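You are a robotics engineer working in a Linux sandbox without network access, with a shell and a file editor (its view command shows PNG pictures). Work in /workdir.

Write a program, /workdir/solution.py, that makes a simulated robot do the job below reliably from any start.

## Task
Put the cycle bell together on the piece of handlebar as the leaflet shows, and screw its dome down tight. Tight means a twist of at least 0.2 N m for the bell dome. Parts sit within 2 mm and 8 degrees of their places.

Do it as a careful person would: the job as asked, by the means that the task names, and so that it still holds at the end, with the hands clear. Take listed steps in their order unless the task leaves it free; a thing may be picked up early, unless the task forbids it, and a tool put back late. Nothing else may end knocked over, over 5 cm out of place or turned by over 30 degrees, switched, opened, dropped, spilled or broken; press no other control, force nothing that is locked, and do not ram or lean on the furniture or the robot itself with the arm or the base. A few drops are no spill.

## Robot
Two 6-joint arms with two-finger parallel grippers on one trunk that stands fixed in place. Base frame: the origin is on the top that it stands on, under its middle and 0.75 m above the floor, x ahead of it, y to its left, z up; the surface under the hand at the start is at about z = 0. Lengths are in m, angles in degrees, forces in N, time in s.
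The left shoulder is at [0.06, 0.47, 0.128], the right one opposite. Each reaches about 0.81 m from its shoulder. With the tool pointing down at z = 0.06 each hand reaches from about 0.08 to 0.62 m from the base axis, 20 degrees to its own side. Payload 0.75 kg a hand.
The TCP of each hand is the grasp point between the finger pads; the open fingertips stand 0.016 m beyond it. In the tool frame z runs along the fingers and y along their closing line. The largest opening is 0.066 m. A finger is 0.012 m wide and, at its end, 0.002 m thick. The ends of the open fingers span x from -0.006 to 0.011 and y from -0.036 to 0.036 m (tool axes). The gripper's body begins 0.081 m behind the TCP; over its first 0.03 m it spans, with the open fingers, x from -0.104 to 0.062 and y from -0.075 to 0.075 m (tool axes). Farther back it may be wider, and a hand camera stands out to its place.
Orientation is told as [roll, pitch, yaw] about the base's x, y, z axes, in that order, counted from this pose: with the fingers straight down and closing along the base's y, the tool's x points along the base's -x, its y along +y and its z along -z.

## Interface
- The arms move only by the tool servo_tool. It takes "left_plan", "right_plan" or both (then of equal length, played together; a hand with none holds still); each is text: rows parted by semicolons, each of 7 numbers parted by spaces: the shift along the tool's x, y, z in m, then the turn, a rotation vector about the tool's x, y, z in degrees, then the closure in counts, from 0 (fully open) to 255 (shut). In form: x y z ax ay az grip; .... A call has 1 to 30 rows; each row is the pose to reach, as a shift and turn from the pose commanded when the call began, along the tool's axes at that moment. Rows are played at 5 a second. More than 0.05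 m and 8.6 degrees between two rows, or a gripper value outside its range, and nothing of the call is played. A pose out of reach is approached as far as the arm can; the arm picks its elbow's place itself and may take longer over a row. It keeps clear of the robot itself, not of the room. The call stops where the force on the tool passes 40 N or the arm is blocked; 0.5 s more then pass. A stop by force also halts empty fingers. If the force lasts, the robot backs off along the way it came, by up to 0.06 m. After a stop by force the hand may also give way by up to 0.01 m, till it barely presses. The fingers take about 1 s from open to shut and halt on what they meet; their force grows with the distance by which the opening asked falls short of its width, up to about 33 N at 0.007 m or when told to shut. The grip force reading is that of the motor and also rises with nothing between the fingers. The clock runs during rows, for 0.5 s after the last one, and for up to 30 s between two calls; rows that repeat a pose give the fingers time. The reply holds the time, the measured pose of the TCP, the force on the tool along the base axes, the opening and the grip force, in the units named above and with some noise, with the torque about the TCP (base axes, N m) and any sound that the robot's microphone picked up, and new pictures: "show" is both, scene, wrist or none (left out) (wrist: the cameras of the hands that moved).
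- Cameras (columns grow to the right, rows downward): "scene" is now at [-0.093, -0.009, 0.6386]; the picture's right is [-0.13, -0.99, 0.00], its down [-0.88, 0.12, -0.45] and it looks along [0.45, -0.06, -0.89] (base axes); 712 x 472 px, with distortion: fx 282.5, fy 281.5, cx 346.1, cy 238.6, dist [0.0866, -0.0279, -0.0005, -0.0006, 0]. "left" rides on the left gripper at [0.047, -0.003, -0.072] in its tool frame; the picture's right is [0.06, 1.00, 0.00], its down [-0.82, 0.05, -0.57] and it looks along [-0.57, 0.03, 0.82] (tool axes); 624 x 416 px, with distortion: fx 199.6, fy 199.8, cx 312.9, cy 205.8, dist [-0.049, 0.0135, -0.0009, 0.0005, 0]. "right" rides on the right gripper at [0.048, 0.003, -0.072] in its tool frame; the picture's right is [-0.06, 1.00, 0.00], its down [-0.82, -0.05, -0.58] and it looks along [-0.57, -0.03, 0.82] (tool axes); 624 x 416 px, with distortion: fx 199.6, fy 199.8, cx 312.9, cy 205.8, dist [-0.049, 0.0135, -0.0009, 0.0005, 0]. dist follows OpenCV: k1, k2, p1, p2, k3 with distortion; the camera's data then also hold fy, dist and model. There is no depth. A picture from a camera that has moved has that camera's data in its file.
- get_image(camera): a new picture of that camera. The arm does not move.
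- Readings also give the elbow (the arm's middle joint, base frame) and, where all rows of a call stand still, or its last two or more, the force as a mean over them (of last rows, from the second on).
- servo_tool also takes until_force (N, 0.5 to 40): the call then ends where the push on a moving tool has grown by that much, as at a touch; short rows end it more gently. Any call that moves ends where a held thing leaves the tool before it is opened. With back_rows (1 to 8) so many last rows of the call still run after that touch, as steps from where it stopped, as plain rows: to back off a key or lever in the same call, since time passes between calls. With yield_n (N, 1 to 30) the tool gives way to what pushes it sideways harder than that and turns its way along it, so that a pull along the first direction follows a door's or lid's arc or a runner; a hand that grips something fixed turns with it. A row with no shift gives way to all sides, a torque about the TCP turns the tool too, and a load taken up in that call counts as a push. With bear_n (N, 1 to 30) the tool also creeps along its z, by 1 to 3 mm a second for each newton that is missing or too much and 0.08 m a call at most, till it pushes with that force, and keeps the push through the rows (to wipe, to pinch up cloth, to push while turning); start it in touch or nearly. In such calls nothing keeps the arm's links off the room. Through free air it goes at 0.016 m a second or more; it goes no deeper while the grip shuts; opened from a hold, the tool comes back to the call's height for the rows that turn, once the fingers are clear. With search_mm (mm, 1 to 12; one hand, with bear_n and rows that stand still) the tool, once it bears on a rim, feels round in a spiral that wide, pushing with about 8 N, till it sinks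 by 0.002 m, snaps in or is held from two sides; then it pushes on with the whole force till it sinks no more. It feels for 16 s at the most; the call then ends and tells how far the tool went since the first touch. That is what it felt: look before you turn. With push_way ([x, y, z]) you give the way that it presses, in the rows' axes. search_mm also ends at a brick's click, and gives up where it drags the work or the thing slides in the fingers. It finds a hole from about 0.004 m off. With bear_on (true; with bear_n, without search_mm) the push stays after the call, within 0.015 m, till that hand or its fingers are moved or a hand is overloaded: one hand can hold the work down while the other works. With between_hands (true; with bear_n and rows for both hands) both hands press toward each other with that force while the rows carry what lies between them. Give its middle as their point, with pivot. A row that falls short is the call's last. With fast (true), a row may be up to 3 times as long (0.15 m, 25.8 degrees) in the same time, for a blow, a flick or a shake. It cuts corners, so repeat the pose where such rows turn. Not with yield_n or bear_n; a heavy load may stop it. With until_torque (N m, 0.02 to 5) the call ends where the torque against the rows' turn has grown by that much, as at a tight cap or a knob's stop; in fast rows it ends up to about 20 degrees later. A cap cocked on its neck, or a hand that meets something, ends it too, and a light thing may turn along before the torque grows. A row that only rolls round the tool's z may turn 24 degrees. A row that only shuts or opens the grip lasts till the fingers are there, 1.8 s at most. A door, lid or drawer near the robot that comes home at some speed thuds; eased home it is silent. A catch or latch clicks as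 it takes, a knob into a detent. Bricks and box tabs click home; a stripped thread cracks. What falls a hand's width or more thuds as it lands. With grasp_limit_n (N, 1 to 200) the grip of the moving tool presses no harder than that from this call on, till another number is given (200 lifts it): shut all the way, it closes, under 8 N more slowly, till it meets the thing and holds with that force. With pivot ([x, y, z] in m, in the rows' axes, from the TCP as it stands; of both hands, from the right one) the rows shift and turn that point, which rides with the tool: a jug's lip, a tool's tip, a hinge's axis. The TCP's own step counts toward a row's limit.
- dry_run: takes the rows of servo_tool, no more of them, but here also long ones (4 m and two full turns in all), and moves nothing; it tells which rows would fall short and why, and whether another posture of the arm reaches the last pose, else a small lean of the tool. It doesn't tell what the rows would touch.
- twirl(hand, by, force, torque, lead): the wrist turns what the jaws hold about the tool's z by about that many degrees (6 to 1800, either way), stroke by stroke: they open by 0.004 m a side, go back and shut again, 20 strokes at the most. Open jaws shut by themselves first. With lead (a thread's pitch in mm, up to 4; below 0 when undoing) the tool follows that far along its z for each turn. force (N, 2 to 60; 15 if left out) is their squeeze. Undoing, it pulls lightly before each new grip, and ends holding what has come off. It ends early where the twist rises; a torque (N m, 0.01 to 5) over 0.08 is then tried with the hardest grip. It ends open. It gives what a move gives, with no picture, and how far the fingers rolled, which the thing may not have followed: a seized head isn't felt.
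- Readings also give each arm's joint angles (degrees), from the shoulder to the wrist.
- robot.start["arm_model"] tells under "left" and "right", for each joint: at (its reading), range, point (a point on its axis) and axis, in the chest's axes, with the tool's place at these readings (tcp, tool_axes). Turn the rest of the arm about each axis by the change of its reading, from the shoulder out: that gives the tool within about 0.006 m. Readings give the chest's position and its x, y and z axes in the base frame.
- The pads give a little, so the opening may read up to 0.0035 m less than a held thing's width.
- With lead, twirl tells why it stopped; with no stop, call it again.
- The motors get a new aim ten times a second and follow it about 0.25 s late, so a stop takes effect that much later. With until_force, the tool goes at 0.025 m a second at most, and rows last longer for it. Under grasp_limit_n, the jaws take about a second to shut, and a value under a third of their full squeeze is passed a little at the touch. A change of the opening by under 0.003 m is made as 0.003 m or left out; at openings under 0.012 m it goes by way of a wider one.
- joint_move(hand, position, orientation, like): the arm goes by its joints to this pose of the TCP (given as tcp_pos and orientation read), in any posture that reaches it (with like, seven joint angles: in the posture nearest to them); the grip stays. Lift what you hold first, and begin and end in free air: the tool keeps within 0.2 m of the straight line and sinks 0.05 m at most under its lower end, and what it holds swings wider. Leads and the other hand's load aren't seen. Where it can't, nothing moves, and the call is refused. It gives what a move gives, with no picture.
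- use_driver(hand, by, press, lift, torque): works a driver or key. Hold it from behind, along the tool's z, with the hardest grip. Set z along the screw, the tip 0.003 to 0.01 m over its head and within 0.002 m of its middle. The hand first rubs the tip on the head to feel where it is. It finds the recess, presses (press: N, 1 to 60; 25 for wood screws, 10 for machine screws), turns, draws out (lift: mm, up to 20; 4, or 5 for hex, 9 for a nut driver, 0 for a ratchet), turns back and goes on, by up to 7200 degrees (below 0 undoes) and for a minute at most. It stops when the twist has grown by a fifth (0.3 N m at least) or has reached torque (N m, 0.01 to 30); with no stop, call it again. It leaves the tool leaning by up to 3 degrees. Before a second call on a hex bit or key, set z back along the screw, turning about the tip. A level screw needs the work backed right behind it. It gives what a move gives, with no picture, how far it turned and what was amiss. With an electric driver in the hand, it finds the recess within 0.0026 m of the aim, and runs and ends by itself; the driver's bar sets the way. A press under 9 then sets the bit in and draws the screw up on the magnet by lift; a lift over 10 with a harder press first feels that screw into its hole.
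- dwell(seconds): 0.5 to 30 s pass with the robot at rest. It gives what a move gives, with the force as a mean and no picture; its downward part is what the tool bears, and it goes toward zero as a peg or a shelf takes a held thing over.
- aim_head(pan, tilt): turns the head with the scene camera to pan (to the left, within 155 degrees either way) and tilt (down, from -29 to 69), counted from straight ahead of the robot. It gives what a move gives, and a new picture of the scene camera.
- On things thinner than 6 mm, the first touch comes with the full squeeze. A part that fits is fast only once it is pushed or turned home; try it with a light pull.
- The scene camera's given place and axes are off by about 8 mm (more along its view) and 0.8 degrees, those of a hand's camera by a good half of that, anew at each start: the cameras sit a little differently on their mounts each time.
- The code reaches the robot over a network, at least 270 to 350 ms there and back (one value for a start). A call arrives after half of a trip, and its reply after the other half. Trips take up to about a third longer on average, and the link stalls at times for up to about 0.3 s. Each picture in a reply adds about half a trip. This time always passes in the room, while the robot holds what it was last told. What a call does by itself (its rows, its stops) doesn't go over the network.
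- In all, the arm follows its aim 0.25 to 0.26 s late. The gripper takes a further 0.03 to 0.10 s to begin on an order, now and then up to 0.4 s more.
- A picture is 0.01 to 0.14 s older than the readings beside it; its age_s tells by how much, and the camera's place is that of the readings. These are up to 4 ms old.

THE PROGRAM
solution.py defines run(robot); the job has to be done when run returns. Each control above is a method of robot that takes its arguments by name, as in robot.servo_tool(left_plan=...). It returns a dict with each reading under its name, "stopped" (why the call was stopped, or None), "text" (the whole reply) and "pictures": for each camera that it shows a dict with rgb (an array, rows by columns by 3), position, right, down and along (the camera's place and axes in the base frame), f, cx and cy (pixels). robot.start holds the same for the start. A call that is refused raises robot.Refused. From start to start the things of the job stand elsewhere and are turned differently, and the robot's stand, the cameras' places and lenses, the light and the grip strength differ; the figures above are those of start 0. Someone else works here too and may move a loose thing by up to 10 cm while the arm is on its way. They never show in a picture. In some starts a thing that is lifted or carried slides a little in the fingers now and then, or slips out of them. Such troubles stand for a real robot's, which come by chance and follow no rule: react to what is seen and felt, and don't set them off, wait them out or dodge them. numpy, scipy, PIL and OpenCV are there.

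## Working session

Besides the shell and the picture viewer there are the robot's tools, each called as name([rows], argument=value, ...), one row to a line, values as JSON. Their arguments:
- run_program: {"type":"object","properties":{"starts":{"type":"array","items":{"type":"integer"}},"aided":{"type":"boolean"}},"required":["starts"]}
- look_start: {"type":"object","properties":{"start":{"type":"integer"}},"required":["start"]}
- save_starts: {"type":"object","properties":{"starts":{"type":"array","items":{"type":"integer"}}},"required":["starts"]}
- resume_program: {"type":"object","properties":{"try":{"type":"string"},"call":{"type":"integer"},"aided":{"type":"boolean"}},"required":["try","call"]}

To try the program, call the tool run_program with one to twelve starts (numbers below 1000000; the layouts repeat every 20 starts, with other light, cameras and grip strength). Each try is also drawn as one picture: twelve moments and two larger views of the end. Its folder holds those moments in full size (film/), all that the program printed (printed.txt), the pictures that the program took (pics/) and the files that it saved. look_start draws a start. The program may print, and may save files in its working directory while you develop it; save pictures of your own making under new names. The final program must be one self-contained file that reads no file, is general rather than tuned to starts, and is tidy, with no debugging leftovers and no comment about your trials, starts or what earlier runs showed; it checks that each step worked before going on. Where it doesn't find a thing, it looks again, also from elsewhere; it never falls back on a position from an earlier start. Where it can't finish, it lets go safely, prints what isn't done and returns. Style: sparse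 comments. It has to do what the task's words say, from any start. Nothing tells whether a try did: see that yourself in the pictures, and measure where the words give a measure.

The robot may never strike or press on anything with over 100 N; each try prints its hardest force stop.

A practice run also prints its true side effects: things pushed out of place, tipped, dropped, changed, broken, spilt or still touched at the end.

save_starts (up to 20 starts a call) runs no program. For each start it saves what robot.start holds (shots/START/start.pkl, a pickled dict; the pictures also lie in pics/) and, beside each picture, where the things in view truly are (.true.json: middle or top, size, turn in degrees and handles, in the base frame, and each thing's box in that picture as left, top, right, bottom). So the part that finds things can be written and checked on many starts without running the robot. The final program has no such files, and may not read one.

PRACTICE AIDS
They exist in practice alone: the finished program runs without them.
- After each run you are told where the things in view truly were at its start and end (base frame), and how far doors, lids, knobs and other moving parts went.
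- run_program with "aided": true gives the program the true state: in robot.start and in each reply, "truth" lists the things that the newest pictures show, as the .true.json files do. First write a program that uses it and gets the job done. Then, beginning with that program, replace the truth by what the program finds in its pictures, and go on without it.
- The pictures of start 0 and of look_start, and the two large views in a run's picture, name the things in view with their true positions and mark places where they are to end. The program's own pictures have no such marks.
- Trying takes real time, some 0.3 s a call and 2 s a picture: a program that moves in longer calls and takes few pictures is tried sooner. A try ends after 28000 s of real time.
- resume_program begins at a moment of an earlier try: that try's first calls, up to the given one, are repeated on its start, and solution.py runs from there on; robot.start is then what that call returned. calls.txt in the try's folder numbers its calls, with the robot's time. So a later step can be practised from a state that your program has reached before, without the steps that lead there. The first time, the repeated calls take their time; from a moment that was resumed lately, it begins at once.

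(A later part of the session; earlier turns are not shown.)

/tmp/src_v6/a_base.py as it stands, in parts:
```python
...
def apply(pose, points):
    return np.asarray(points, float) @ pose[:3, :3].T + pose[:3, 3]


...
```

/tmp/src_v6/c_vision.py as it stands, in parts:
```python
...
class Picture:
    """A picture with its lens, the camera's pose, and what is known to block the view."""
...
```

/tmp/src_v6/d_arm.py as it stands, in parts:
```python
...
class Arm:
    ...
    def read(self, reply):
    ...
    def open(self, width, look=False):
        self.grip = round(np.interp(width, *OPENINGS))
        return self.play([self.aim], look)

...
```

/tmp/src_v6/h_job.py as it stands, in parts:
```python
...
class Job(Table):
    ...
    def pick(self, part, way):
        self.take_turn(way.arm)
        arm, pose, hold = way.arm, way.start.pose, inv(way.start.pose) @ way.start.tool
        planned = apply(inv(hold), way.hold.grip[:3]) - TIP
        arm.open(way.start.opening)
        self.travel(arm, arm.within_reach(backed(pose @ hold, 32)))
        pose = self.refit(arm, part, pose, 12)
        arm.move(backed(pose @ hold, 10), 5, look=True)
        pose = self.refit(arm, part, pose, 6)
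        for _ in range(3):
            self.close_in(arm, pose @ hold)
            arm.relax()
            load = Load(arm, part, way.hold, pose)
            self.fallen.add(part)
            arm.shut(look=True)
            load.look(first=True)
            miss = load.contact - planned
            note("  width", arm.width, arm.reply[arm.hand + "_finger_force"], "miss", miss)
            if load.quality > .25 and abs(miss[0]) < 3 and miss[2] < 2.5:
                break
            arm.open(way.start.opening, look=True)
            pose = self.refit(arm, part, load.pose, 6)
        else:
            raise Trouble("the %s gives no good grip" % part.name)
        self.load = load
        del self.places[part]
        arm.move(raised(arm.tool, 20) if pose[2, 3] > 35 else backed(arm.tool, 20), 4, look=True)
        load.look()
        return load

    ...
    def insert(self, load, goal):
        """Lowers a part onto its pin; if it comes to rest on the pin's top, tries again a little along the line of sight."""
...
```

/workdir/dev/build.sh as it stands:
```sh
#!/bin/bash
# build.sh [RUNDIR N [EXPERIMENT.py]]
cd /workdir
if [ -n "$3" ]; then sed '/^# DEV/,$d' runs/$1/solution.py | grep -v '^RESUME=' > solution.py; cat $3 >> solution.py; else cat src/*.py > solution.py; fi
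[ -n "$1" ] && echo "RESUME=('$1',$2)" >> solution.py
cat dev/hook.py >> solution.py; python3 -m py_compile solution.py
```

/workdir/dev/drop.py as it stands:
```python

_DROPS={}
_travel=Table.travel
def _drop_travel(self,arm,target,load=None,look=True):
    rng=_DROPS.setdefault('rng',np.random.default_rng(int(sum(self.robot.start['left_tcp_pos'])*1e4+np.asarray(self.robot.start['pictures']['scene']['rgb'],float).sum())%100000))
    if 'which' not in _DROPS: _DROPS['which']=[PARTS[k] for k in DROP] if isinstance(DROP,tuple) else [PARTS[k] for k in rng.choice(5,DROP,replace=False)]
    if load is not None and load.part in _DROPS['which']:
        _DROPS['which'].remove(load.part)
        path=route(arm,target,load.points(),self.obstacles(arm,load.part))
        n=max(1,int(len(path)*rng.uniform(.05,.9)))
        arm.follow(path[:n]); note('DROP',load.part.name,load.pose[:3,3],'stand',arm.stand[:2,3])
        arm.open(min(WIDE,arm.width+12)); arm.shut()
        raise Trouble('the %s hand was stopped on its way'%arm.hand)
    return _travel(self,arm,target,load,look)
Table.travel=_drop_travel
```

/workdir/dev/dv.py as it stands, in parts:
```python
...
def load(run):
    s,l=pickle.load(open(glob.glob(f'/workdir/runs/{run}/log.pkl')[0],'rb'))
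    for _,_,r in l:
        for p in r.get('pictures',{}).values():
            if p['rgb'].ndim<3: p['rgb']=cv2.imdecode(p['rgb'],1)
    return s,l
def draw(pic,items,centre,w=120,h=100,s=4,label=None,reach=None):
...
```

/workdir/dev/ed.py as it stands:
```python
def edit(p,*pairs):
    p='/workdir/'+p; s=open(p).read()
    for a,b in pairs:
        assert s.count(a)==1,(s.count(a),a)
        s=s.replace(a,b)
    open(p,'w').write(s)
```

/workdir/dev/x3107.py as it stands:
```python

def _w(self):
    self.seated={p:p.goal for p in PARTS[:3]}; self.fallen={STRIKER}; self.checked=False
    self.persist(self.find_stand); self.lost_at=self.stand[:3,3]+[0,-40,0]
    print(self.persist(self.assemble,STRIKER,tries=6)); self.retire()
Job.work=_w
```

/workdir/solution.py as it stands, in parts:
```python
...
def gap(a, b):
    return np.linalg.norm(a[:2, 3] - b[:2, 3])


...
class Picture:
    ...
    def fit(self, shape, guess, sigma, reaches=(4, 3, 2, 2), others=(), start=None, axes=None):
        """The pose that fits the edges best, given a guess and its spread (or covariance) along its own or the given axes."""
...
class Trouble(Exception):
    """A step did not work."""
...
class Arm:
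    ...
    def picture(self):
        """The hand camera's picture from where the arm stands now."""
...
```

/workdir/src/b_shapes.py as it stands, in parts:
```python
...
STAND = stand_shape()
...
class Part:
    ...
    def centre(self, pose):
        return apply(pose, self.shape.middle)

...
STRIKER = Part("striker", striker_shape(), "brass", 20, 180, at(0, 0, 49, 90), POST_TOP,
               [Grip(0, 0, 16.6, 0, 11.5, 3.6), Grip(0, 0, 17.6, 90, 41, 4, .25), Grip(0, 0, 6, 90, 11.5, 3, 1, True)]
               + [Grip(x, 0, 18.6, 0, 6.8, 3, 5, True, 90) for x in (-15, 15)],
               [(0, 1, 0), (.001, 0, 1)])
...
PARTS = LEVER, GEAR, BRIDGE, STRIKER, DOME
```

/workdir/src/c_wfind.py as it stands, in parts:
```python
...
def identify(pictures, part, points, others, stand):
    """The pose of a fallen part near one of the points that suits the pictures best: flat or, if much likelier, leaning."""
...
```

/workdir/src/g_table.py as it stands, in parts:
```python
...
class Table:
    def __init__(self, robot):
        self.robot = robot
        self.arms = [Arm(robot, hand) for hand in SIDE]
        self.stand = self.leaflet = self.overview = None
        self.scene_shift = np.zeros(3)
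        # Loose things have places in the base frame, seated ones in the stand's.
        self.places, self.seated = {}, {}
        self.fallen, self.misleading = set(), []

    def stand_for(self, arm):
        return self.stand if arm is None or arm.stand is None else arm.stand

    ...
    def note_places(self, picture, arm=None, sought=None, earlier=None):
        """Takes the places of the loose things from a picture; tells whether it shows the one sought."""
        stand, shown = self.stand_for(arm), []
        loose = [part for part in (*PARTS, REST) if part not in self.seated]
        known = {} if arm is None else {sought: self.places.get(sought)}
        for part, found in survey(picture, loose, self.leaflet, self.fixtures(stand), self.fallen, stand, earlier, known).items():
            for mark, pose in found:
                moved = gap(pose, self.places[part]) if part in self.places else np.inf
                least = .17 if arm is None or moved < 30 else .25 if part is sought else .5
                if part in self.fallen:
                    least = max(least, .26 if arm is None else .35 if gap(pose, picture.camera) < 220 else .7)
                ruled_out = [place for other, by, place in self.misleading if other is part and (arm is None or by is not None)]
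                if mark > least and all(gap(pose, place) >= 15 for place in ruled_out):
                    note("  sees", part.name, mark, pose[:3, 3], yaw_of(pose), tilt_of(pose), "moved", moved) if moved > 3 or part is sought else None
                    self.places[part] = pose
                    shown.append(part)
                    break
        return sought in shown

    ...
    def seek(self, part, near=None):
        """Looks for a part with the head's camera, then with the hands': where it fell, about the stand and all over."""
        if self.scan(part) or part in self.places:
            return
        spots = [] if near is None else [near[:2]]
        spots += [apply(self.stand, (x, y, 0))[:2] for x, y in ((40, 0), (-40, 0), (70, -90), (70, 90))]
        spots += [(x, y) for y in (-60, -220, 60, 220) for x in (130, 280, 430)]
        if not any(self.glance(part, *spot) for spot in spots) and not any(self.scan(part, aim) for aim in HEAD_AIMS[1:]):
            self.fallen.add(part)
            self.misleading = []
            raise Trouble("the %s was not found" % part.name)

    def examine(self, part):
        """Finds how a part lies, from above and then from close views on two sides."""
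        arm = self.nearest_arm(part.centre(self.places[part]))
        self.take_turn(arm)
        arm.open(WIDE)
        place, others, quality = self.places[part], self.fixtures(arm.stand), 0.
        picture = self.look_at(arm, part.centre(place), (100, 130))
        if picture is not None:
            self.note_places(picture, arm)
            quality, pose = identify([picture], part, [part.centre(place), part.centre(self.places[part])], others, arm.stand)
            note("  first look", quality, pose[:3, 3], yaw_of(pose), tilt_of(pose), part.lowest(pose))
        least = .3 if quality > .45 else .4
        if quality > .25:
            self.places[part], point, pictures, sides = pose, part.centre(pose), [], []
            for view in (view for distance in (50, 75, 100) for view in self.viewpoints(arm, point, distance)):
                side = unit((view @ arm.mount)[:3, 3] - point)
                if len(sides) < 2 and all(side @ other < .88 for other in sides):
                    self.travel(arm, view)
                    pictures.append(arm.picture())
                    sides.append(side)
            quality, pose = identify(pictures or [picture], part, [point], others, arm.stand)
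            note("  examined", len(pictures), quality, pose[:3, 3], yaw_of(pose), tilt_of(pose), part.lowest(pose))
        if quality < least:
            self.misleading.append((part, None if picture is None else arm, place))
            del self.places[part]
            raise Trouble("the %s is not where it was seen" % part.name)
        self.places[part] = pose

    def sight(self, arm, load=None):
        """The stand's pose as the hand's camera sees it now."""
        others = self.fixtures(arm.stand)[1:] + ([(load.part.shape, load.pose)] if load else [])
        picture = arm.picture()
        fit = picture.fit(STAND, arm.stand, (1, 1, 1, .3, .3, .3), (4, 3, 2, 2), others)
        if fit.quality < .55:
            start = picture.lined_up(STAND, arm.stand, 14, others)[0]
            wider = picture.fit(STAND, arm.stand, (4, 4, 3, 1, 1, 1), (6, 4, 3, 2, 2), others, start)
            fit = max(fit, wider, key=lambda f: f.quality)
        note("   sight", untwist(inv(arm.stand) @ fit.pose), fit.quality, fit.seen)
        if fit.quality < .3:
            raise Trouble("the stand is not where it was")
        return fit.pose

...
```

View /tmp/s3.png

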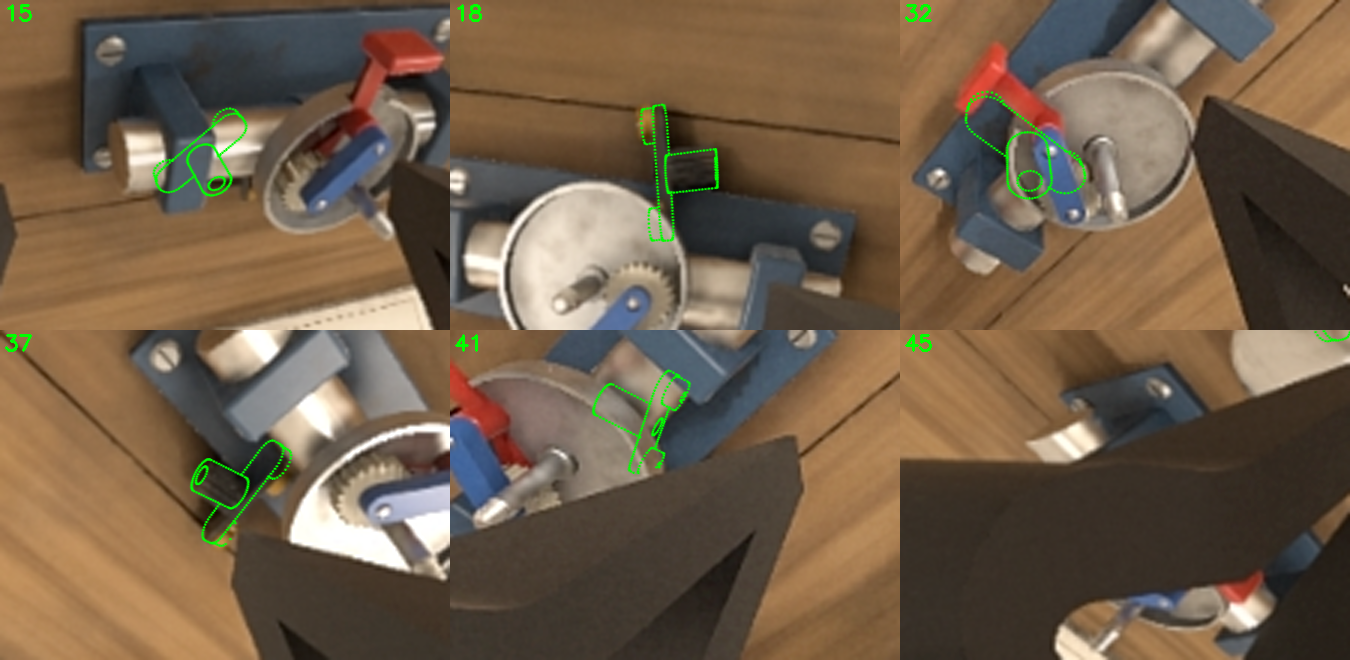

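```bash
cd /workdir; cat > /tmp/s6.py <<'E'
exec(open('/workdir/dev/dv.py').read())
V=pickle.load(open('/tmp/V.pkl','rb'))
def pic(v):
    p=Picture.__new__(Picture); p.rgb,p.camera,p.blocked,p.focal,p.centre,p.dist=v[1:7]; return p
ims=[]
for ks in ([1],[3],[1,3]):
    st=V[ks[0]][7]; others=[(STAND,st)]+[(q.shape,st@q.goal) for q in PARTS[:3]]
    q,pose=identify([pic(V[k]) for k in ks],STRIKER,[apply(st,(32,-10,6))],others,st)
    print(ks,q,STRIKER.centre(pose)-st[:3,3],pose[:3,:3].T.round(2).tolist())
    for k in ks: ims.append(draw(pic(V[k]),[(STRIKER.shape,pose)],apply(st,(34,-14,8)),70,60,6,str(k),2))
cv2.imwrite('/tmp/s3.png',np.vstack([np.hstack(ims[:2]),np.hstack(ims[2:])])[...,::-1])
E
OMP_NUM_THREADS=1 python3 /tmp/s6.py; sed -n 26,84p src/b_shapes.py; sed -n 1,12p src/b_shapes.py
```

```text
[1] 0.2997521755667324 [ 14.89 -16.2    5.93] [[0.27, 0.96, -0.03], [0.14, -0.07, -0.99], [-0.95, 0.26, -0.15]]
[3] 0.4581471932961641 [32.75 -9.45  7.98] [[0.9, 0.33, -0.28], [-0.32, 0.08, -0.94], [-0.29, 0.94, 0.18]]
[1, 3] 0.2777926766251931 [33.19 -9.23  7.69] [[0.9, 0.34, -0.28], [-0.33, 0.11, -0.94], [-0.28, 0.94, 0.21]]
class Shape:
    """Convex prisms that fill space, and samples of the edges by which a camera knows them."""

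    def __init__(self, step=1.):
        self.step, self.solids, self.rows = step, [], []

    def line(self, a, b, out1, out2, cue, weight=1., signed=True, kind=OUTLINE, owner=-1):
        length = np.linalg.norm(b - a)
        n = max(1, round(length / self.step))
        for t in (np.arange(n) + .5) / n:
            self.rows.append(np.r_[a + t * (b - a), (b - a) / length, out1, out2, cue,
                                   weight * min(1, length / n / self.step), signed, kind, owner])

    def prism(self, polygon, z0, z1, cue=None, axes=np.eye(3), ends=(0, 1), **style):
        sides = np.roll(polygon, -1, 0) - polygon
        out = np.c_[unit(np.c_[sides[:, 1], -sides[:, 0]]), np.zeros(len(sides))] @ axes.T
        low, high = [np.c_[polygon, np.full(len(sides), z)] @ axes.T for z in (z0, z1)]
        up = axes[:, 2]
        self.solids.append((np.r_[out, [up, -up]], np.r_[(out * low).sum(1), z1, -z0], np.r_[low, high]))
        if cue is None:
            return
        style["owner"] = len(self.solids) - 1
        for i in range(len(sides)):
            self.line(low[i], high[i], out[i], out[i - 1], cue, **style)
            for end in ends:
                rim = (low, high)[end]
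                self.line(rim[i - 1], rim[i], out[i - 1], (-up, up)[end], cue, **style)

    def hole(self, r, x, z0, z1, weight):
        for z, facing in ((z0, -1), (z1, 1)):
            self.ring(circle(r, x, 0, 12), z, DARK, facing=facing, weight=weight)

    def ring(self, polygon, z, cue, closed=True, facing=1, **style):
        points = np.c_[polygon, np.full(len(polygon), z)]
        for i in range(0 if closed else 1, len(points)):
            a, b = points[i - 1], points[i]
            self.line(a, b, unit(np.cross(b - a, [0, 0, 1])), [0, 0, facing], cue, kind=FACE, **style)

    def done(self):
        rows = np.array(self.rows)
        self.points, self.along, self.out1, self.out2, self.cue = [rows[:, i:i + 3] for i in range(0, 15, 3)]
        self.weight, self.signed, self.kind, self.owner = rows[:, 15:].T
        self.middle = np.average(self.points, 0, self.weight)
        self.skin = np.concatenate([self.points] + [corners for _, _, corners in self.solids])
        return self

    def moved(self, pose):
        self.points = apply(pose, self.points)
        self.along, self.out1, self.out2 = [v @ pose[:3, :3].T for v in (self.along, self.out1, self.out2)]
        return self

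    def distance(self, points):
        """How near the points come to the shape; 40 stands for anything farther."""
        least = 40.
        points = points[((points > self.skin.min(0) - least) & (points < self.skin.max(0) + least)).all(1)]
        for out, level, corners in self.solids if len(points) else ():
            near = points[((points > corners.min(0) - least) & (points < corners.max(0) + least)).all(1)]
            least = (near @ out.T - level).max(1).min(initial=least)
        return least
# ---------------------------------------------------------------- shapes

# Colour cues: weights on red, green and blue that rise from outside an edge to inside it.
DARK = np.array([-1, -1, -1.]) / 3
BLUE = np.array([-1, 0, 1.])
RED = np.array([.8, -.96, 0])
PALE = np.array([0, .2, .8])
BRASS = np.array([.48, .4, -.88])
ALONG_Y = np.array([[1., 0, 0], [0, 0, -1], [0, 1, 0]])
OUTLINE, FACE, ALWAYS = 0, 1, 2
```

View /tmp/s3.png

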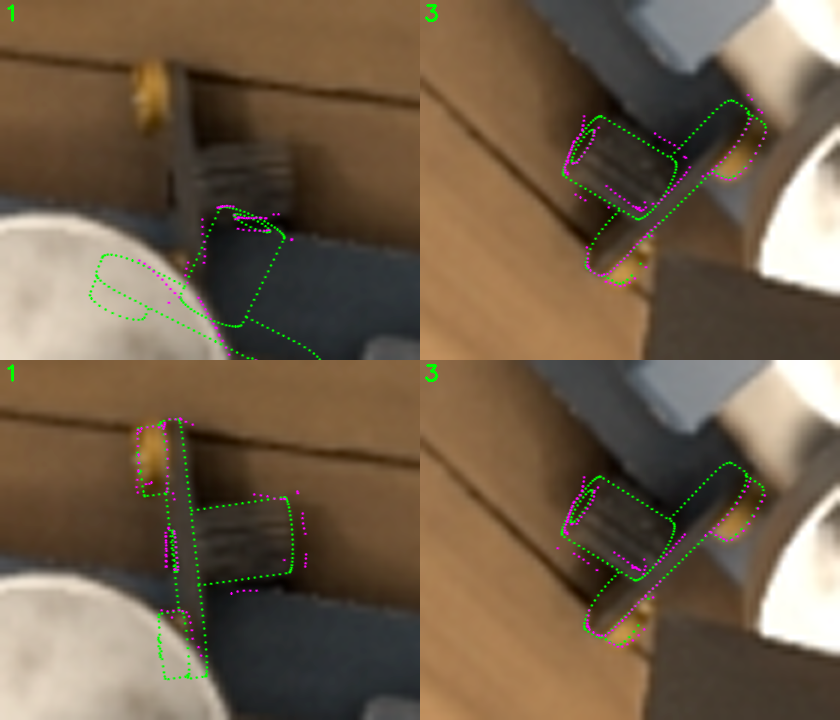

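```bash
cd /workdir; python3 - <<'E'
import sys; sys.path.insert(0,'dev')
from ed import edit
edit('src/g_table.py',
('''        self.fallen, self.misleading = set(), []
''','''        self.fallen, self.misleading = set(), []
        # Lowered once a whole search has found nothing: a part in shadow or half hidden matches poorly.
        self.strictness = 1.
'''),
("""                    least = max(least, .26 if arm is None else .35 if gap(pose, picture.camera) < 220 else .7)
""","""                    least = max(least, .26 if arm is None else .35 if gap(pose, picture.camera) < 220 else .7) * self.strictness
"""),
("""            self.misleading = []
            raise""","""            self.misleading, self.strictness = [], .6
            raise"""),
("        if quality > .25:\n","        if quality > .25 * self.strictness:\n"),
("part, [point], others","part, [point, part.centre(place)], others"),
("        if quality < least:\n","        if quality < least * self.strictness:\n"),
("""        if fit.quality < .3:
            raise Trouble("the %s has moved" """[:-1],"""        if fit.quality < .3 * self.strictness:
            raise Trouble("the %s has moved" """[:-1]))
edit('src/h_job.py',
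("load.quality > .25 and","load.quality > .25 * self.strictness and"),
("        self.load = load\n","        self.load, self.strictness = load, 1.\n"))
E
dev/build.sh; cat dev/x3107.py >> solution.py
```

```text
(no output)
```

resume_program(try="039_start3107", call=144, aided=true)

```text
start 3107: the program ran to its end; ended at 1312 s after 197 calls; force stops 0; side effects: none; picture: runs/043_start3107/film.png
truly, at the start (base frame, m): red thumb lever middle [0.449, 0.249, 0.008], turned -163.0 degrees; cream gear wheel middle [0.256, 0.14, 0.005], turned 74.0 degrees; blue gear bridge middle [0.462, -0.124, 0.003], turned -80.0 degrees; bell striker middle [0.391, -0.257, 0.011], turned -129.0 degrees; bell dome middle [0.276, -0.029, 0.015], turned -173.0 degrees; striker rest middle [0.335, -0.18, 0.01], turned -90.0 degrees; bell leaflet middle [0.629, -0.027, 0.133], turned -93.0 degrees
truly, at the end (base frame, m): red thumb lever middle [0.351, 0.027, 0.054], turned -90.0 degrees; cream gear wheel middle [0.375, 0.015, 0.051], turned 62.0 degrees; blue gear bridge middle [0.365, 0.021, 0.06], turned -34.0 degrees; bell striker middle [0.375, 0.03, 0.06], turned -89.0 degrees; bell dome middle [0.276, -0.029, 0.015], turned -173.0 degrees; striker rest middle [0.335, -0.18, 0.01], turned -90.0 degrees; scrap tray middle [0.37, 0.57, 0.013], turned -90.0 degrees; new seal middle [0.28, 0.65, 0.007], turned -90.0 degrees; cracked seal middle [0.465, 0.64, 0.007], turned -90.0 degrees
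Trouble: the striker is not where it was seen.
Trouble: the striker was not found.
True
calls 197 pics 84 t 1311.9 cpu 337
```

```bash
cd /workdir; grep -v "calib\|sees dome\|striker rest" runs/043_start3107/notes.txt | cut -c1-190 | head -70
```

```text
[0] ===== find_stand
[3] ===== assemble striker
[13]   stand [382.15  18.56] 1.31 offsets [ 0.    0.64 -0.98  1.64 -4.09  1.22] base [ -4.31 -17.45]
[30]   stand [382.15  18.56] -0.69 offsets [-0.    0.13 -0.02 -4.1  -0.38  2.31] base [16.03  0.04]
[74]   sees striker 0.27 [376.29   1.39  22.22] -2.36 179.94 moved inf
[77]   first look 0.24 [352.87 -14.66  26.2 ] 166.58 176.29 3.21
[77] TROUBLE the striker is not where it was seen
[79] ===== assemble striker
[128] TROUBLE the striker was not found
[128] ===== assemble striker
[129]   sees striker 0.19 [368.01 -48.54  26.02] -179.81 179.94 moved inf
[132]   sees striker 0.31 [416.37   6.06  22.22] 86.87 179.94 moved 72.94
[132]   first look 0.39 [420.2   -4.54   7.36] 30.03 92.72 -1.93
[135]   examined 2 0.35 [419.14  -5.92   5.81] 32.00 74.35 0.28
[135]  plan right RELAY to tilt 90 42.54 (0, 0, 6, 90, 11.5, 3, 1, True, 0) lean -120 open 25.50 costs 16.81 2.32 [187.25  21.57]
[138]   refit [-0.67 -1.48 -0.37] -5.47 0.26 at [418.47  -7.41   5.44]
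[139]   refit [ 5.33 -1.97 -1.67] 0.64 0.20 at [423.8   -9.37   3.77]
[140]   at [0.31 0.93 3.11] [-4.6, -6.0, 2.9]
[141]   at [0.22 1.22 3.01] [-2.9, -6.6, 7.4]
[143]    held [-0.32  0.03 -0.52 -0.29 -0.79 -0.5 ] 0.16 loose [-3.29  0.11 -0.61 -0.38 16.81 -0.11] 0.27
[143]   width 9.20 31.80 miss [ 3.44  0.65 -0.05]
[144]   refit [ 0.91  0.61 -0.23] 1.23 0.18 at [424.02  -8.43   4.34]
[145]   at [-0.12  1.58  2.44] [-6.8, -5.2, 2.5]
[146]   at [-0.18  1.36  2.02] [3.8, 5.2, 1.5]
[147]   at [-0.29  1.48  1.94] [5.9, 5.4, 3.3]
[148]   at [-0.22  1.71  2.37] [-4.2, 0.2, 6.1]
[149]   at [-0.1   1.38  2.55] [-5.8, 0.4, 5.2]
[151]    held [-0.29 -0.37 -0.32 -0.01 -0.56  0.66] 0.17 loose [-2.76 -0.12 -0.27 -0.18 13.48  1.96] 0.26
[151]   width 9.20 31.90 miss [2.17 0.34 0.3 ]
[152]    held [-0.06 -0.15 -0.02 -0.01  0.07 -0.2 ] 0.18 loose [-2.36 -0.2  -0.19 -0.24 14.36  0.7 ] 0.28
[154]    held [-0.35  0.   -0.19  0.07  0.26 -2.81] 0.27 loose [-2.29  0.13 -0.95  0.27 12.78 -3.02] 0.41
[154]    SLID
[156]   down 3.64 3.64 90.01 [0.0, -2.5, 6.8]
[164]   sees striker 0.40 [190.77  25.35   5.73] -26.67 90.00 moved 5.90
[164]   first look 0.41 [190.86  25.26   5.48] -26.55 90.06 -0.28
[166]   examined 2 0.43 [190.66  25.46   5.6 ] -26.97 90.17 -0.19
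[166]  plan left final 9.82 (0, 0, 17.6, 90, 41, 4, 0.25, False, 0) lean 36 open 55 costs 3.54 6.28 [382.15  18.56]
[168]    sight [-0.22  0.01  0.   -0.08 -0.08  0.02] 0.80 294.17
[168]   RESULT gear bridge [-0.34 -0.02  2.92] [ 1.67 -0.77  1.45] 0.54 128.74
[168]   RESULT thumb lever [-0.13  0.21 -0.  ] [ 0.08 -0.03  0.53] 0.71 85.43
[171]   first look 0.47 [190.75  25.36   5.45] -26.68 90.03 -0.31
[173]   examined 2 0.46 [190.8   25.8    5.83] -26.84 90.63 -0.08
[173]  plan left final 10.17 (0, 0, 17.6, 90, 41, 4, 0.25, False, 0) lean 36 open 55 costs 3.89 6.28 [382.15  18.56]
[177]   refit [-0.3   1.29 -0.64] 0.57 0.51 at [190.49  27.09   5.19]
[178]   refit [ 0.01 -0.36 -0.35] 0.39 0.52 at [190.51  26.73   4.84]
[179]   at [ 0.32 -0.07 -0.38] [-2.0, 3.1, 1.8]
[181]    held [ 0.36  0.17  0.31  0.12  0.2  -0.43] 0.56 loose [ 0.38  0.16  0.28  0.13  0.31 -0.43] 0.56
[181]   width 40.00 31.90 miss [-0.13  0.16  0.01]
[182]    held [ 0.    0.01 -0.01  0.01  0.2  -0.11] 0.60 loose [ 0.02  0.01 -0.05  0.04  0.49 -0.1 ] 0.60
[184]    held [-0.86  0.05 -0.55  0.16 -0.34 -3.02] 0.54 loose [-0.85  0.05 -0.59  0.26 -0.88 -3.02] 0.55
[184]    sight [-0.78 -1.64  0.73 -0.21 -0.13 -0.19] 0.84 194.56
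[184]   offset [-3.34  2.38 37.44] [1.15 0.79 2.85] over entry 8.44 [0.4, -0.2, 0.9]
[185]    held [-0.86  0.08 -0.51  0.13 -0.38 -3.03] 0.58 loose [-0.92  0.08 -0.45  0.24 -1.36 -3.04] 0.59
[185]    sight [-1.09 -1.41  0.49 -0.14 -0.12 -0.2 ] 0.82 183.42
[185]   offset [ 0.09  0.14 33.76] [ 0.04 -0.45 -0.56] over entry 4.76 [0.3, -2.3, 1.2]
[186]    held [-0.88  0.05 -0.47  0.13 -0.39 -3.01] 0.63 loose [-0.97  0.04 -0.36  0.2  -1.47 -3.07] 0.64
[186]    sight [-1.01 -1.47  0.53 -0.16 -0.09 -0.2 ] 0.83 184.16
[186]   offset [-0.54 -0.24 22.23] [ 0.21 -0.29 -0.34] over entry -6.77 [0.0, -0.4, 3.5]
[187]    held [-0.89  0.11 -0.44  0.14 -0.11 -3.07] 0.50 loose [-0.94  0.11 -0.37  0.22 -0.38 -3.1 ] 0.50
[187]    sight [-1.58 -1.3   0.17 -0.11 -0.02 -0.1 ] 0.78 172.41
[187]   offset [ 0.33 -0.37  2.55] [-0.55  0.51  0.34] over entry -26.45 [-1.7, 1.1, 4.8]
[188]    held [-0.88  0.09 -0.46  0.12 -0.1  -3.09] 0.51 loose [-0.92  0.09 -0.42  0.15 -0.44 -3.14] 0.51
[188]    sight [-1.4  -1.32  0.4  -0.12 -0.05 -0.13] 0.76 171.81
[188]   offset [ 0.19 -0.38 -0.19] [0.15 0.28 0.34] over entry -29.19 [-4.6, 10.3, 4.5]
[195]    sight [-0.07 -0.   -0.23 -0.04 -0.07  0.05] 0.77 286.08
[195]   RESULT striker [-0.05  0.32 -0.51] [ 0.24 -0.06  0.92] 0.43 202.35
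[195]   RESULT thumb lever [-0.15  0.2   0.02] [ 0.07 -0.03  0.35] 0.71 85.42
```

```bash
cd /workdir; dev/build.sh; echo "DROP=2" >> solution.py; cat dev/drop.py >> solution.py
```

```text
(no output)
```

run_program(starts=[500,503,506,509,512,515,516,518], aided=true)

```text
start 500: the program ran to its end; ended at 815 s after 283 calls; force stops 0; side effects: none; picture: runs/044_start500/film.png
truly, at the start (base frame, m): red thumb lever middle [0.385, 0.186, 0.008], turned -175.0 degrees; cream gear wheel middle [0.201, 0.15, 0.005], turned 69.0 degrees; blue gear bridge middle [0.416, -0.118, 0.003], turned -88.0 degrees; bell striker middle [0.354, -0.156, 0.011], turned -21.0 degrees; bell dome middle [0.306, 0.148, 0.015], turned -46.0 degrees; striker rest middle [0.335, -0.23, 0.01], turned -90.0 degrees; bell leaflet middle [0.644, -0.034, 0.133], turned -92.0 degrees
truly, at the end (base frame, m): red thumb lever middle [0.351, -0.023, 0.054], turned -89.0 degrees; bell dome middle [0.375, -0.02, 0.068], turned -73.0 degrees; striker rest middle [0.335, -0.23, 0.01], turned -90.0 degrees; scrap tray middle [0.37, 0.52, 0.013], turned -90.0 degrees; new seal middle [0.28, 0.6, 0.007], turned -90.0 degrees; cracked seal middle [0.465, 0.59, 0.007], turned -90.0 degrees
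Trouble: the left hand was stopped on its way.
Trouble: the gear wheel has moved.
Trouble: the right hand was stopped on its way.
The bell is together; its dome took a twist of 0.52 N m.
calls 283 pics 123 t 814.7 cpu 111

start 503: the program ran to its end; ended at 1021 s after 344 calls; force stops 0; side effects: none; picture: runs/044_start503/film.png
truly, at the start (base frame, m): red thumb lever middle [0.26, 0.124, 0.008], turned -165.0 degrees; cream gear wheel middle [0.311, 0.085, 0.005], turned -25.0 degrees; blue gear bridge middle [0.193, -0.028, 0.003], turned -32.0 degrees; bell striker middle [0.213, -0.149, 0.011], turned -153.0 degrees; bell dome middle [0.123, -0.173, 0.015], turned 127.0 degrees; striker rest middle [0.235, -0.23, 0.01], turned -90.0 degrees; bell leaflet middle [0.52, -0.078, 0.133], turned -89.0 degrees
truly, at the end (base frame, m): red thumb lever middle [0.251, -0.023, 0.054], turned -88.0 degrees; bell dome middle [0.275, -0.02, 0.068], turned 98.0 degrees; scrap tray middle [0.27, 0.52, 0.013], turned -90.0 degrees; striker rest middle [0.235, -0.23, 0.01], turned -90.0 degrees; cracked seal middle [0.365, 0.59, 0.007], turned -90.0 degrees; new seal middle [0.18, 0.6, 0.007], turned -90.0 degrees; bell leaflet middle [0.52, -0.078, 0.133], turned -89.0 degrees; pump leaflet middle [0.539, 0.71, 0.133], turned -90.0 degrees
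Trouble: the thumb lever has moved.
Trouble: the left hand was stopped on its way.
Trouble: the left hand was stopped on its way.
The bell is together; its dome took a twist of 0.41 N m.
calls 344 pics 151 t 1020.6 cpu 159

start 506: the program ran to its end; ended at 966 s after 315 calls; force stops 0; side effects: none; picture: runs/044_start506/film.png
truly, at the start (base frame, m): red thumb lever middle [0.358, -0.091, 0.008], turned -4.0 degrees; cream gear wheel middle [0.15, 0.075, 0.005], turned -156.0 degrees; blue gear bridge middle [0.358, -0.215, 0.003], turned -75.0 degrees; bell striker middle [0.087, -0.058, 0.011], turned -83.0 degrees; bell dome middle [0.347, -0.306, 0.015], turned -140.0 degrees; bell leaflet middle [0.533, -0.052, 0.133], turned -87.0 degrees; striker rest middle [0.235, -0.28, 0.01], turned -90.0 degrees
truly, at the end (base frame, m): red thumb lever middle [0.251, -0.073, 0.054], turned -88.0 degrees; cream gear wheel middle [0.275, -0.084, 0.051], turned -123.0 degrees; bell striker middle [0.275, -0.07, 0.06], turned -90.0 degrees; bell dome middle [0.275, -0.07, 0.068], turned -122.0 degrees; scrap tray middle [0.27, 0.47, 0.013], turned -90.0 degrees; striker rest middle [0.235, -0.28, 0.01], turned -90.0 degrees; cracked seal middle [0.365, 0.54, 0.007], turned -90.0 degrees; new seal middle [0.18, 0.55, 0.007], turned -90.0 degrees; pump leaflet middle [0.539, 0.66, 0.133], turned -90.0 degrees; bell leaflet middle [0.533, -0.052, 0.133], turned -87.0 degrees
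Trouble: the right hand was stopped on its way.
Trouble: the gear wheel has moved.
Trouble: the right hand was stopped on its way.
The bell is together; its dome took a twist of 0.45 N m.
calls 315 pics 127 t 965.3 cpu 179

start 509: the program ran to its end; ended at 875 s after 309 calls; force stops 0; side effects: none; picture: runs/044_start509/film.png
truly, at the start (base frame, m): red thumb lever middle [0.452, 0.127, 0.008], turned 49.0 degrees; cream gear wheel middle [0.464, -0.07, 0.005], turned -43.0 degrees; blue gear bridge middle [0.338, -0.165, 0.003], turned -62.0 degrees; bell striker middle [0.276, 0.014, 0.011], turned -61.0 degrees; bell dome middle [0.216, -0.076, 0.015], turned 40.0 degrees; striker rest middle [0.335, -0.23, 0.01], turned -90.0 degrees; bell leaflet middle [0.639, -0.02, 0.133], turned -90.0 degrees
truly, at the end (base frame, m): red thumb lever middle [0.351, -0.023, 0.054], turned -88.0 degrees; bell dome middle [0.375, -0.02, 0.068], turned 51.0 degrees; striker rest middle [0.335, -0.23, 0.01], turned -90.0 degrees; scrap tray middle [0.37, 0.52, 0.013], turned -90.0 degrees; new seal middle [0.28, 0.6, 0.007], turned -90.0 degrees; cracked seal middle [0.465, 0.59, 0.007], turned -90.0 degrees
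Trouble: the thumb lever has moved.
Trouble: the right hand was stopped on its way.
Trouble: the right hand was stopped on its way.
The bell is together; its dome took a twist of 0.57 N m.
calls 309 pics 124 t 874.6 cpu 102

start 512: the program ran to its end; ended at 924 s after 320 calls; force stops 0; side effects: none; picture: runs/044_start512/film.png
truly, at the start (base frame, m): red thumb lever middle [0.215, -0.029, 0.008], turned 91.0 degrees; cream gear wheel middle [0.39, -0.005, 0.005], turned 101.0 degrees; blue gear bridge middle [0.267, -0.139, 0.003], turned -63.0 degrees; bell striker middle [0.395, -0.084, 0.011], turned -66.0 degrees; bell dome middle [0.402, 0.09, 0.015], turned -25.0 degrees; striker rest middle [0.285, -0.23, 0.01], turned -90.0 degrees; bell leaflet middle [0.589, -0.02, 0.133], turned -90.0 degrees
truly, at the end (base frame, m): red thumb lever middle [0.301, -0.023, 0.054], turned -87.0 degrees; bell dome middle [0.325, -0.02, 0.068], turned 51.0 degrees; scrap tray middle [0.32, 0.52, 0.013], turned -90.0 degrees; striker rest middle [0.285, -0.23, 0.01], turned -90.0 degrees; cracked seal middle [0.415, 0.59, 0.007], turned -90.0 degrees; new seal middle [0.23, 0.6, 0.007], turned -90.0 degrees; bell leaflet middle [0.589, -0.02, 0.133], turned -90.0 degrees; pump leaflet middle [0.589, 0.71, 0.133], turned -90.0 degrees
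Trouble: the gear bridge has moved.
Trouble: the right hand was stopped on its way.
Trouble: the right hand was stopped on its way.
The bell is together; its dome took a twist of 0.47 N m.
calls 320 pics 141 t 923.7 cpu 142

start 515: the program ran to its end; ended at 1446 s after 389 calls; force stops 0; side effects: none; picture: runs/044_start515/film.png
truly, at the start (base frame, m): red thumb lever middle [0.197, 0.239, 0.008], turned 91.0 degrees; cream gear wheel middle [0.376, 0.108, 0.005], turned -125.0 degrees; blue gear bridge middle [0.302, -0.082, 0.003], turned -53.0 degrees; bell striker middle [0.237, -0.066, 0.011], turned -18.0 degrees; bell dome middle [0.205, 0.065, 0.015], turned -12.0 degrees; striker rest middle [0.285, -0.18, 0.01], turned -90.0 degrees; bell leaflet middle [0.529, 0.094, 0.133], turned -89.0 degrees; scrap tray middle [0.32, 0.57, 0.013], turned -90.0 degrees
truly, at the end (base frame, m): red thumb lever middle [0.301, 0.027, 0.054], turned -89.0 degrees; bell dome middle [0.325, 0.03, 0.068], turned -22.0 degrees; scrap tray middle [0.32, 0.57, 0.013], turned -90.0 degrees; striker rest middle [0.285, -0.18, 0.01], turned -90.0 degrees; bell leaflet middle [0.529, 0.094, 0.133], turned -89.0 degrees; cracked seal middle [0.415, 0.64, 0.007], turned -90.0 degrees; new seal middle [0.23, 0.65, 0.007], turned -90.0 degrees
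Trouble: the thumb lever has moved.
Trouble: the left hand was stopped on its way.
Trouble: the right hand has no clear way.
Trouble: the right hand has no clear way.
Trouble: the right hand was stopped on its way.
Trouble: the right hand has no clear way.
Trouble: the right hand was stopped on its way.
Trouble: the right hand was stopped on its way.
Trouble: the right hand has no clear way.
Trouble: the right hand was stopped on its way.
Trouble: the right hand was stopped on its way.
The bell is together; its dome took a twist of 0.58 N m.
calls 389 pics 164 t 1445.7 cpu 422

start 516: the program ran to its end; ended at 870 s after 304 calls; force stops 0; side effects: none; picture: runs/044_start516/film.png
truly, at the start (base frame, m): red thumb lever middle [0.506, -0.072, 0.008], turned -60.0 degrees; cream gear wheel middle [0.369, 0.156, 0.005], turned -79.0 degrees; blue gear bridge middle [0.3, -0.229, 0.003], turned -44.0 degrees; bell striker middle [0.168, -0.172, 0.011], turned 10.0 degrees; bell dome middle [0.143, -0.06, 0.015], turned 23.0 degrees; striker rest middle [0.335, -0.33, 0.01], turned -90.0 degrees; bell leaflet middle [0.649, -0.205, 0.133], turned -90.0 degrees
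truly, at the end (base frame, m): red thumb lever middle [0.351, -0.123, 0.054], turned -89.0 degrees; cream gear wheel middle [0.375, -0.134, 0.051], turned -20.0 degrees; bell dome middle [0.375, -0.12, 0.068], turned -7.0 degrees; striker rest middle [0.335, -0.33, 0.01], turned -90.0 degrees; scrap tray middle [0.37, 0.42, 0.013], turned -90.0 degrees; new seal middle [0.28, 0.5, 0.007], turned -90.0 degrees; cracked seal middle [0.465, 0.49, 0.007], turned -90.0 degrees; bell leaflet middle [0.649, -0.205, 0.133], turned -90.0 degrees; pump leaflet middle [0.639, 0.61, 0.133], turned -90.0 degrees
Trouble: the right hand was stopped on its way.
Trouble: the right hand was stopped on its way.
The bell is together; its dome took a twist of 0.57 N m.
calls 304 pics 116 t 869.8 cpu 135

start 518: the program ran to its end; ended at 819 s after 288 calls; force stops 0; side effects: none; picture: runs/044_start518/film.png
truly, at the start (base frame, m): red thumb lever middle [0.346, -0.048, 0.008], turned 93.0 degrees; cream gear wheel middle [0.237, -0.126, 0.005], turned 178.0 degrees; blue gear bridge middle [0.215, -0.076, 0.003], turned -42.0 degrees; bell striker middle [0.166, 0.066, 0.011], turned 144.0 degrees; bell dome middle [0.092, -0.154, 0.015], turned 158.0 degrees; bell leaflet middle [0.498, 0.048, 0.133], turned -95.0 degrees; striker rest middle [0.235, -0.18, 0.01], turned -90.0 degrees
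truly, at the end (base frame, m): red thumb lever middle [0.251, 0.027, 0.054], turned -86.0 degrees; cream gear wheel middle [0.275, 0.016, 0.051], turned -34.0 degrees; blue gear bridge middle [0.265, 0.022, 0.06], turned -34.0 degrees; bell striker middle [0.275, 0.03, 0.06], turned -90.0 degrees; bell dome middle [0.275, 0.03, 0.068], turned 155.0 degrees; scrap tray middle [0.27, 0.57, 0.013], turned -90.0 degrees; striker rest middle [0.235, -0.18, 0.01], turned -90.0 degrees; cracked seal middle [0.365, 0.64, 0.007], turned -90.0 degrees; bell leaflet middle [0.498, 0.048, 0.133], turned -95.0 degrees; new seal middle [0.18, 0.65, 0.007], turned -90.0 degrees
Trouble: the right hand was stopped on its way.
Trouble: the right hand was stopped on its way.
The bell is together; its dome took a twist of 0.53 N m.
calls 288 pics 117 t 819.2 cpu 115
```

```bash
cd /workdir; python3 dev/check.py 044
```

```text
044_start500 |lev 0.0 +1 t3 @68 |gea 1.0 +0 t1 @114 |bri 0.9 +0 t2 @162 |str 0.0 +0 t0 @187 |dom 0.0 +0 t0 @214 F12 [0.58] SLID:1 RELAY:1 TROUBLE:3 examined:3 REPLY:1
044_start503 |lev 0.0 +2 t3 @45 |gea 1.0 +0 t0 @109 |bri 0.9 +0 t178 @-1 |str 0.0 +1 t0 @246 |dom 0.0 +0 t0 @275 F15 [0.5] RELAY:2 TROUBLE:3 examined:6 REPLY:1
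044_start506 |lev 0.0 +2 t3 @33 |gea 1.0 +0 t0 @142 |bri 0.9 +0 t2 @193 |str 0.0 +0 t0 @217 |dom 0.0 +0 t0 @241 F13 [0.5] RELAY:2 TROUBLE:3 examined:6 REPLY:2
044_start509 |lev 0.0 +2 t4 @63 |gea 0.0 +0 t2 @100 |bri 0.9 +0 t2 @147 |str 0.0 +0 t0 @175 |dom 0.0 +0 t0 @231 F14 [0.63] NOT IN:1 SLID:1 RELAY:2 TROUBLE:3 examined:4
044_start512 |lev 0.0 +3 t4 @29 |gea 0.0 +0 t2 @68 |bri 0.9 +0 t2 @142 |str 0.0 +0 t0 @203 |dom 0.0 +0 t0 @242 F13 [0.52] NOT IN:3 SLID:1 TROUBLE:3 examined:4
044_start515 |lev 0.0 +1 t3 @187 |gea 0.0 +0 t0 @223 |bri 0.9 +0 t2 @274 |str 0.0 +0 t0 @301 |dom 0.0 +0 t0 @323 F12 [0.63] NOT IN:2 SLID:3 RELAY:9 TROUBLE:11 examined:12 REPLY:11
044_start516 |lev 0.0 +1 t3 @106 |gea 1.0 +0 t0 @136 |bri 0.9 +0 t2 @183 |str 0.0 +0 t0 @206 |dom 0.0 +0 t0 @228 F14 [0.66] RELAY:2 TROUBLE:2 examined:4
044_start518 |lev 0.0 +4 t3 @33 |gea 1.0 +0 t1 @103 |bri 0.9 +0 t178 @-1 |str 0.0 +0 t0 @190 |dom 0.0 +0 t0 @213 F15 [0.58] STRAIGHTEN:1 TROUBLE:2 examined:4 REPLY:1
```

```bash
cd /workdir; grep -v "calib\|sees \|held\|sight\|offset\| at \[" runs/044_start515/notes.txt | cut -c1-200 | head -75; grep -n "RESULT gear bridge" runs/044_start503/notes.txt runs/044_start500/notes.txt | cut -c1-80
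```

```text
[0] ===== find_stand
[3] ===== assemble thumb lever
[4]  plan left final 2.75 (0, 0, 7, 180, 8.7, 3, 0.0, False, 0) lean 0 open 22.70 costs 0.11 1.64 [299.5  25.9]
[15]  plan left final 1.75 (0, 0, 7, 180, 8.7, 3, 0.0, False, 0) lean 0 open 22.70 costs 0.11 1.64 [309.27  33.46]
[17] TROUBLE the thumb lever has moved
[19] ===== assemble thumb lever
[21]  plan left final 2.61 (0, 0, 7, 200, 8.7, 3, 0.5, False, 0) lean 0 open 22.70 costs 0.86 1.75 [309.27  33.46]
[23]  plan left final 2.59 (0, 0, 7, 200, 8.7, 3, 0.5, False, 0) lean 0 open 22.70 costs 0.84 1.75 [309.27  33.46]
[29]   width 7.50 29.10 miss [-0.15  0.33 -0.17]
[31] DROP thumb lever [156.81 258.09 102.19] stand [328.25  35.64]
[32] REPLY heard thud
[33] TROUBLE the left hand was stopped on its way
[36] ===== assemble thumb lever
[40]   first look 0.77 [ 93.37 240.39   4.66] 148.13 90.10 0.31
[43]   examined 2 0.57 [ 93.32 240.73   4.4 ] 148.94 90.09 0.04
[43]  plan right RELAY to tilt 0 20.55 (-24.45, -4, 10.5, 270, 4.1, 3, 4, True, 0) lean 36 open 18.10 costs 8.51 5.60 [ 196.76 -135.29]
[55] TROUBLE the right hand has no clear way
[55] ===== assemble thumb lever
[60]   first look 0.72 [ 93.25 240.59   4.39] 147.94 90.08 0.04
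[63]   examined 2 0.56 [ 93.3  240.46   4.28] 148.61 89.86 -0.06
[63]  plan right RELAY to tilt 0 22.51 (-24.45, -4, 10.5, 270, 4.1, 3, 4, True, 0) lean 36 open 18.10 costs 9.49 6.59 [ 161.76 -170.29]
[66] TROUBLE the right hand has no clear way
[66] ===== assemble thumb lever
[69]   first look 0.74 [ 93.05 240.55   4.64] 147.86 90.07 0.29
[72]   examined 2 0.55 [ 93.14 241.18   4.22] 148.91 89.24 -0.13
[72]  plan right RELAY to tilt 12 23.03 (-24.45, -4, 10.5, 270, 4.1, 3, 4, True, 0) lean 48 open 18.10 costs 7.02 9.59 [ 200.03 -172.18]
[77] REPLY right hand out of reach, approached as far as the arm can row 13 (row 13: the arm would meet the robot's body; short by 0.004 m and 0.0 degrees)
[77] TROUBLE the right hand was stopped on its way
[78] REPLY right hand out of reach, approached as far as the arm can row 1 (row 1: the arm would meet the robot's body; short by 0.004 m and 0.0 degrees)
[79] REPLY right hand out of reach, approached as far as the arm can row 1 (row 1: the arm would meet the robot's body; short by 0.013 m and 1.0 degrees)
[79] ===== assemble thumb lever
[84]   first look 0.72 [ 92.9  240.48   4.39] 147.83 90.07 0.04
[87]   examined 2 0.60 [ 93.32 240.59   4.3 ] 148.67 89.93 -0.04
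[87]  plan right RELAY to tilt 0 24.47 (-24.45, -4, 10.5, 270, 4.1, 3, 4, True, 0) lean 36 open 18.10 costs 10.44 7.60 [ 196.76 -135.29]
[90] TROUBLE the right hand has no clear way
[90] ===== assemble thumb lever
[93]   first look 0.75 [ 93.06 240.55   4.55] 148.04 90.09 0.20
[96]   examined 2 0.56 [ 93.16 240.64   4.24] 148.47 89.72 -0.11
[96]  plan right RELAY to tilt 12 24.57 (-24.45, 4, 10.5, 270, 4.1, 3, 4, True, 0) lean 48 open 18.10 costs 8.56 9.59 [ 199.88 -172.09]
[101] REPLY right hand out of reach, approached as far as the arm can row 13 (row 13: the arm would meet the robot's body; short by 0.005 m and 0.0 degrees)
[101] TROUBLE the right hand was stopped on its way
[103] REPLY right hand out of reach, approached as far as the arm can row 4 (row 4: the arm would meet the robot's body; short by 0.004 m and 0.0 degrees)
[103] ===== assemble thumb lever
[108]   first look 0.71 [ 93.   240.44   4.54] 147.92 90.08 0.19
[111]   examined 2 0.57 [ 93.51 240.24   4.32] 148.80 89.68 -0.02
[111]  plan right RELAY to tilt 12 24.89 (-24.45, -4, 10.5, 270, 4.1, 3, 4, True, 0) lean 48 open 18.10 costs 7.88 10.59 [ 200.03 -172.18]
[116] REPLY right hand out of reach, approached as far as the arm can row 13 (row 13: the arm would meet the robot's body; short by 0.018 m and 2.0 degrees)
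[116] TROUBLE the right hand was stopped on its way
[117] REPLY right hand out of reach, approached as far as the arm can row 1 (row 1: the arm would meet the robot's body; short by 0.005 m and 2.0 degrees)
[118] REPLY right hand out of reach, approached as far as the arm can row 1 (row 1: the arm would meet the robot's body; short by 0.013 m and 2.0 degrees)
[118] ===== assemble thumb lever
[123]   first look 0.74 [ 93.   240.41   4.53] 148.06 90.10 0.18
[126]   examined 2 0.53 [ 93.27 240.72   4.32] 148.88 89.96 -0.02
[126]  plan right RELAY to tilt 0 26.46 (-24.45, -4, 10.5, 270, 4.1, 3, 4, True, 0) lean 36 open 18.10 costs 11.45 8.59 [ 196.76 -170.29]
[129] TROUBLE the right hand has no clear way
[129] ===== assemble thumb lever
[132]   first look 0.72 [ 93.   240.57   4.51] 148.04 90.07 0.16
[135]   examined 2 0.59 [ 93.46 240.54   4.39] 148.51 89.85 0.05
[135]  plan right RELAY to tilt 12 26.48 (-24.45, 4, 10.5, 270, 4.1, 3, 4, True, 0) lean 48 open 18.10 costs 9.47 10.59 [ 199.88 -172.09]
[140] REPLY right hand out of reach, approached as far as the arm can row 14 (row 14: the arm would meet the robot's body; short by 0.031 m and 3.0 degrees)
[140] TROUBLE the right hand was stopped on its way
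[142] ===== assemble thumb lever
[147]   first look 0.77 [ 92.9  240.73   4.54] 148.06 90.06 0.19
[150]   examined 2 0.59 [ 93.24 240.51   4.45] 148.44 89.82 0.11
[150]  plan left RELAY to tilt 24 26.83 (-24.45, -4, 10.5, 270, 4.1, 3, 4, True, 0) lean 60 open 18.10 costs 6.80 13.59 [118.7  170.04]
[156]    SLID
[156]   width 4.00 29.20 miss [-0.48  0.1  -3.08]
[162]   down 1.82 1.82 23.54 [-1.8, 1.4, 9.6]
[168]   first look 0.70 [119.5  167.96   0.1 ] -97.95 0.16 0.07
[171]   examined 2 0.67 [119.4  168.45   0.07] -97.52 1.18 -0.26
[171]  plan left final 2.43 (0, 0, 7, 0, 8.7, 3, 0.0, False, 0) lean -12 open 22.70 costs 0.54 1.89 [309.27  33.46]
[178]   width 7.70 28.90 miss [-1.67  0.04 -0.38]
[181]    SLID
[192]   RESULT thumb lever [-0.02  0.12  1.47] [ 1.45 -3.29  1.31] 0.61 181.13
[192] ===== assemble gear wheel
runs/044_start503/notes.txt:219:[220]   RESULT gear bridge [-0.06  0.05  1.19] [
runs/044_start500/notes.txt:181:[169]   RESULT gear bridge [-0.34  0.03  3.06] [
```

```bash
cd /workdir; cat > /tmp/s7.py <<'E'
exec(open('/workdir/dev/dv.py').read())
ims=[]
for run,n in (('044_start500',169),('044_start503',220),('044_start518',0)):
    s,l=load(run); notes=open(f'runs/{run}/notes.txt').read().splitlines()
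    a=[int(x[1:x.index(']')]) for x in notes if 'RESULT gear bridge' in x][0]
    b=[int(x[1:x.index(']')]) for x in notes if 'offset' in x and int(x[1:x.index(']')])<a][-4]
    for k in (b,a):
        r=[r for _,_,r in l[:k] if r.get('pictures')][-1]; p=list(r['pictures'].values())[0]
        t=[t for t in r['truth'] if 'bridge' in t['name']][0]
        P=Picture(p); ims.append(draw(P,[],np.array(t['centre'])*1000,130,110,3,f'{run[-3:]} {k} tilt {t.get("tilt")}'))
cv2.imwrite('/tmp/s3.png',np.vstack([np.hstack(ims[0::2]),np.hstack(ims[1::2])])[...,::-1])
E
python3 /tmp/s7.py
```

```text
(no output)
```

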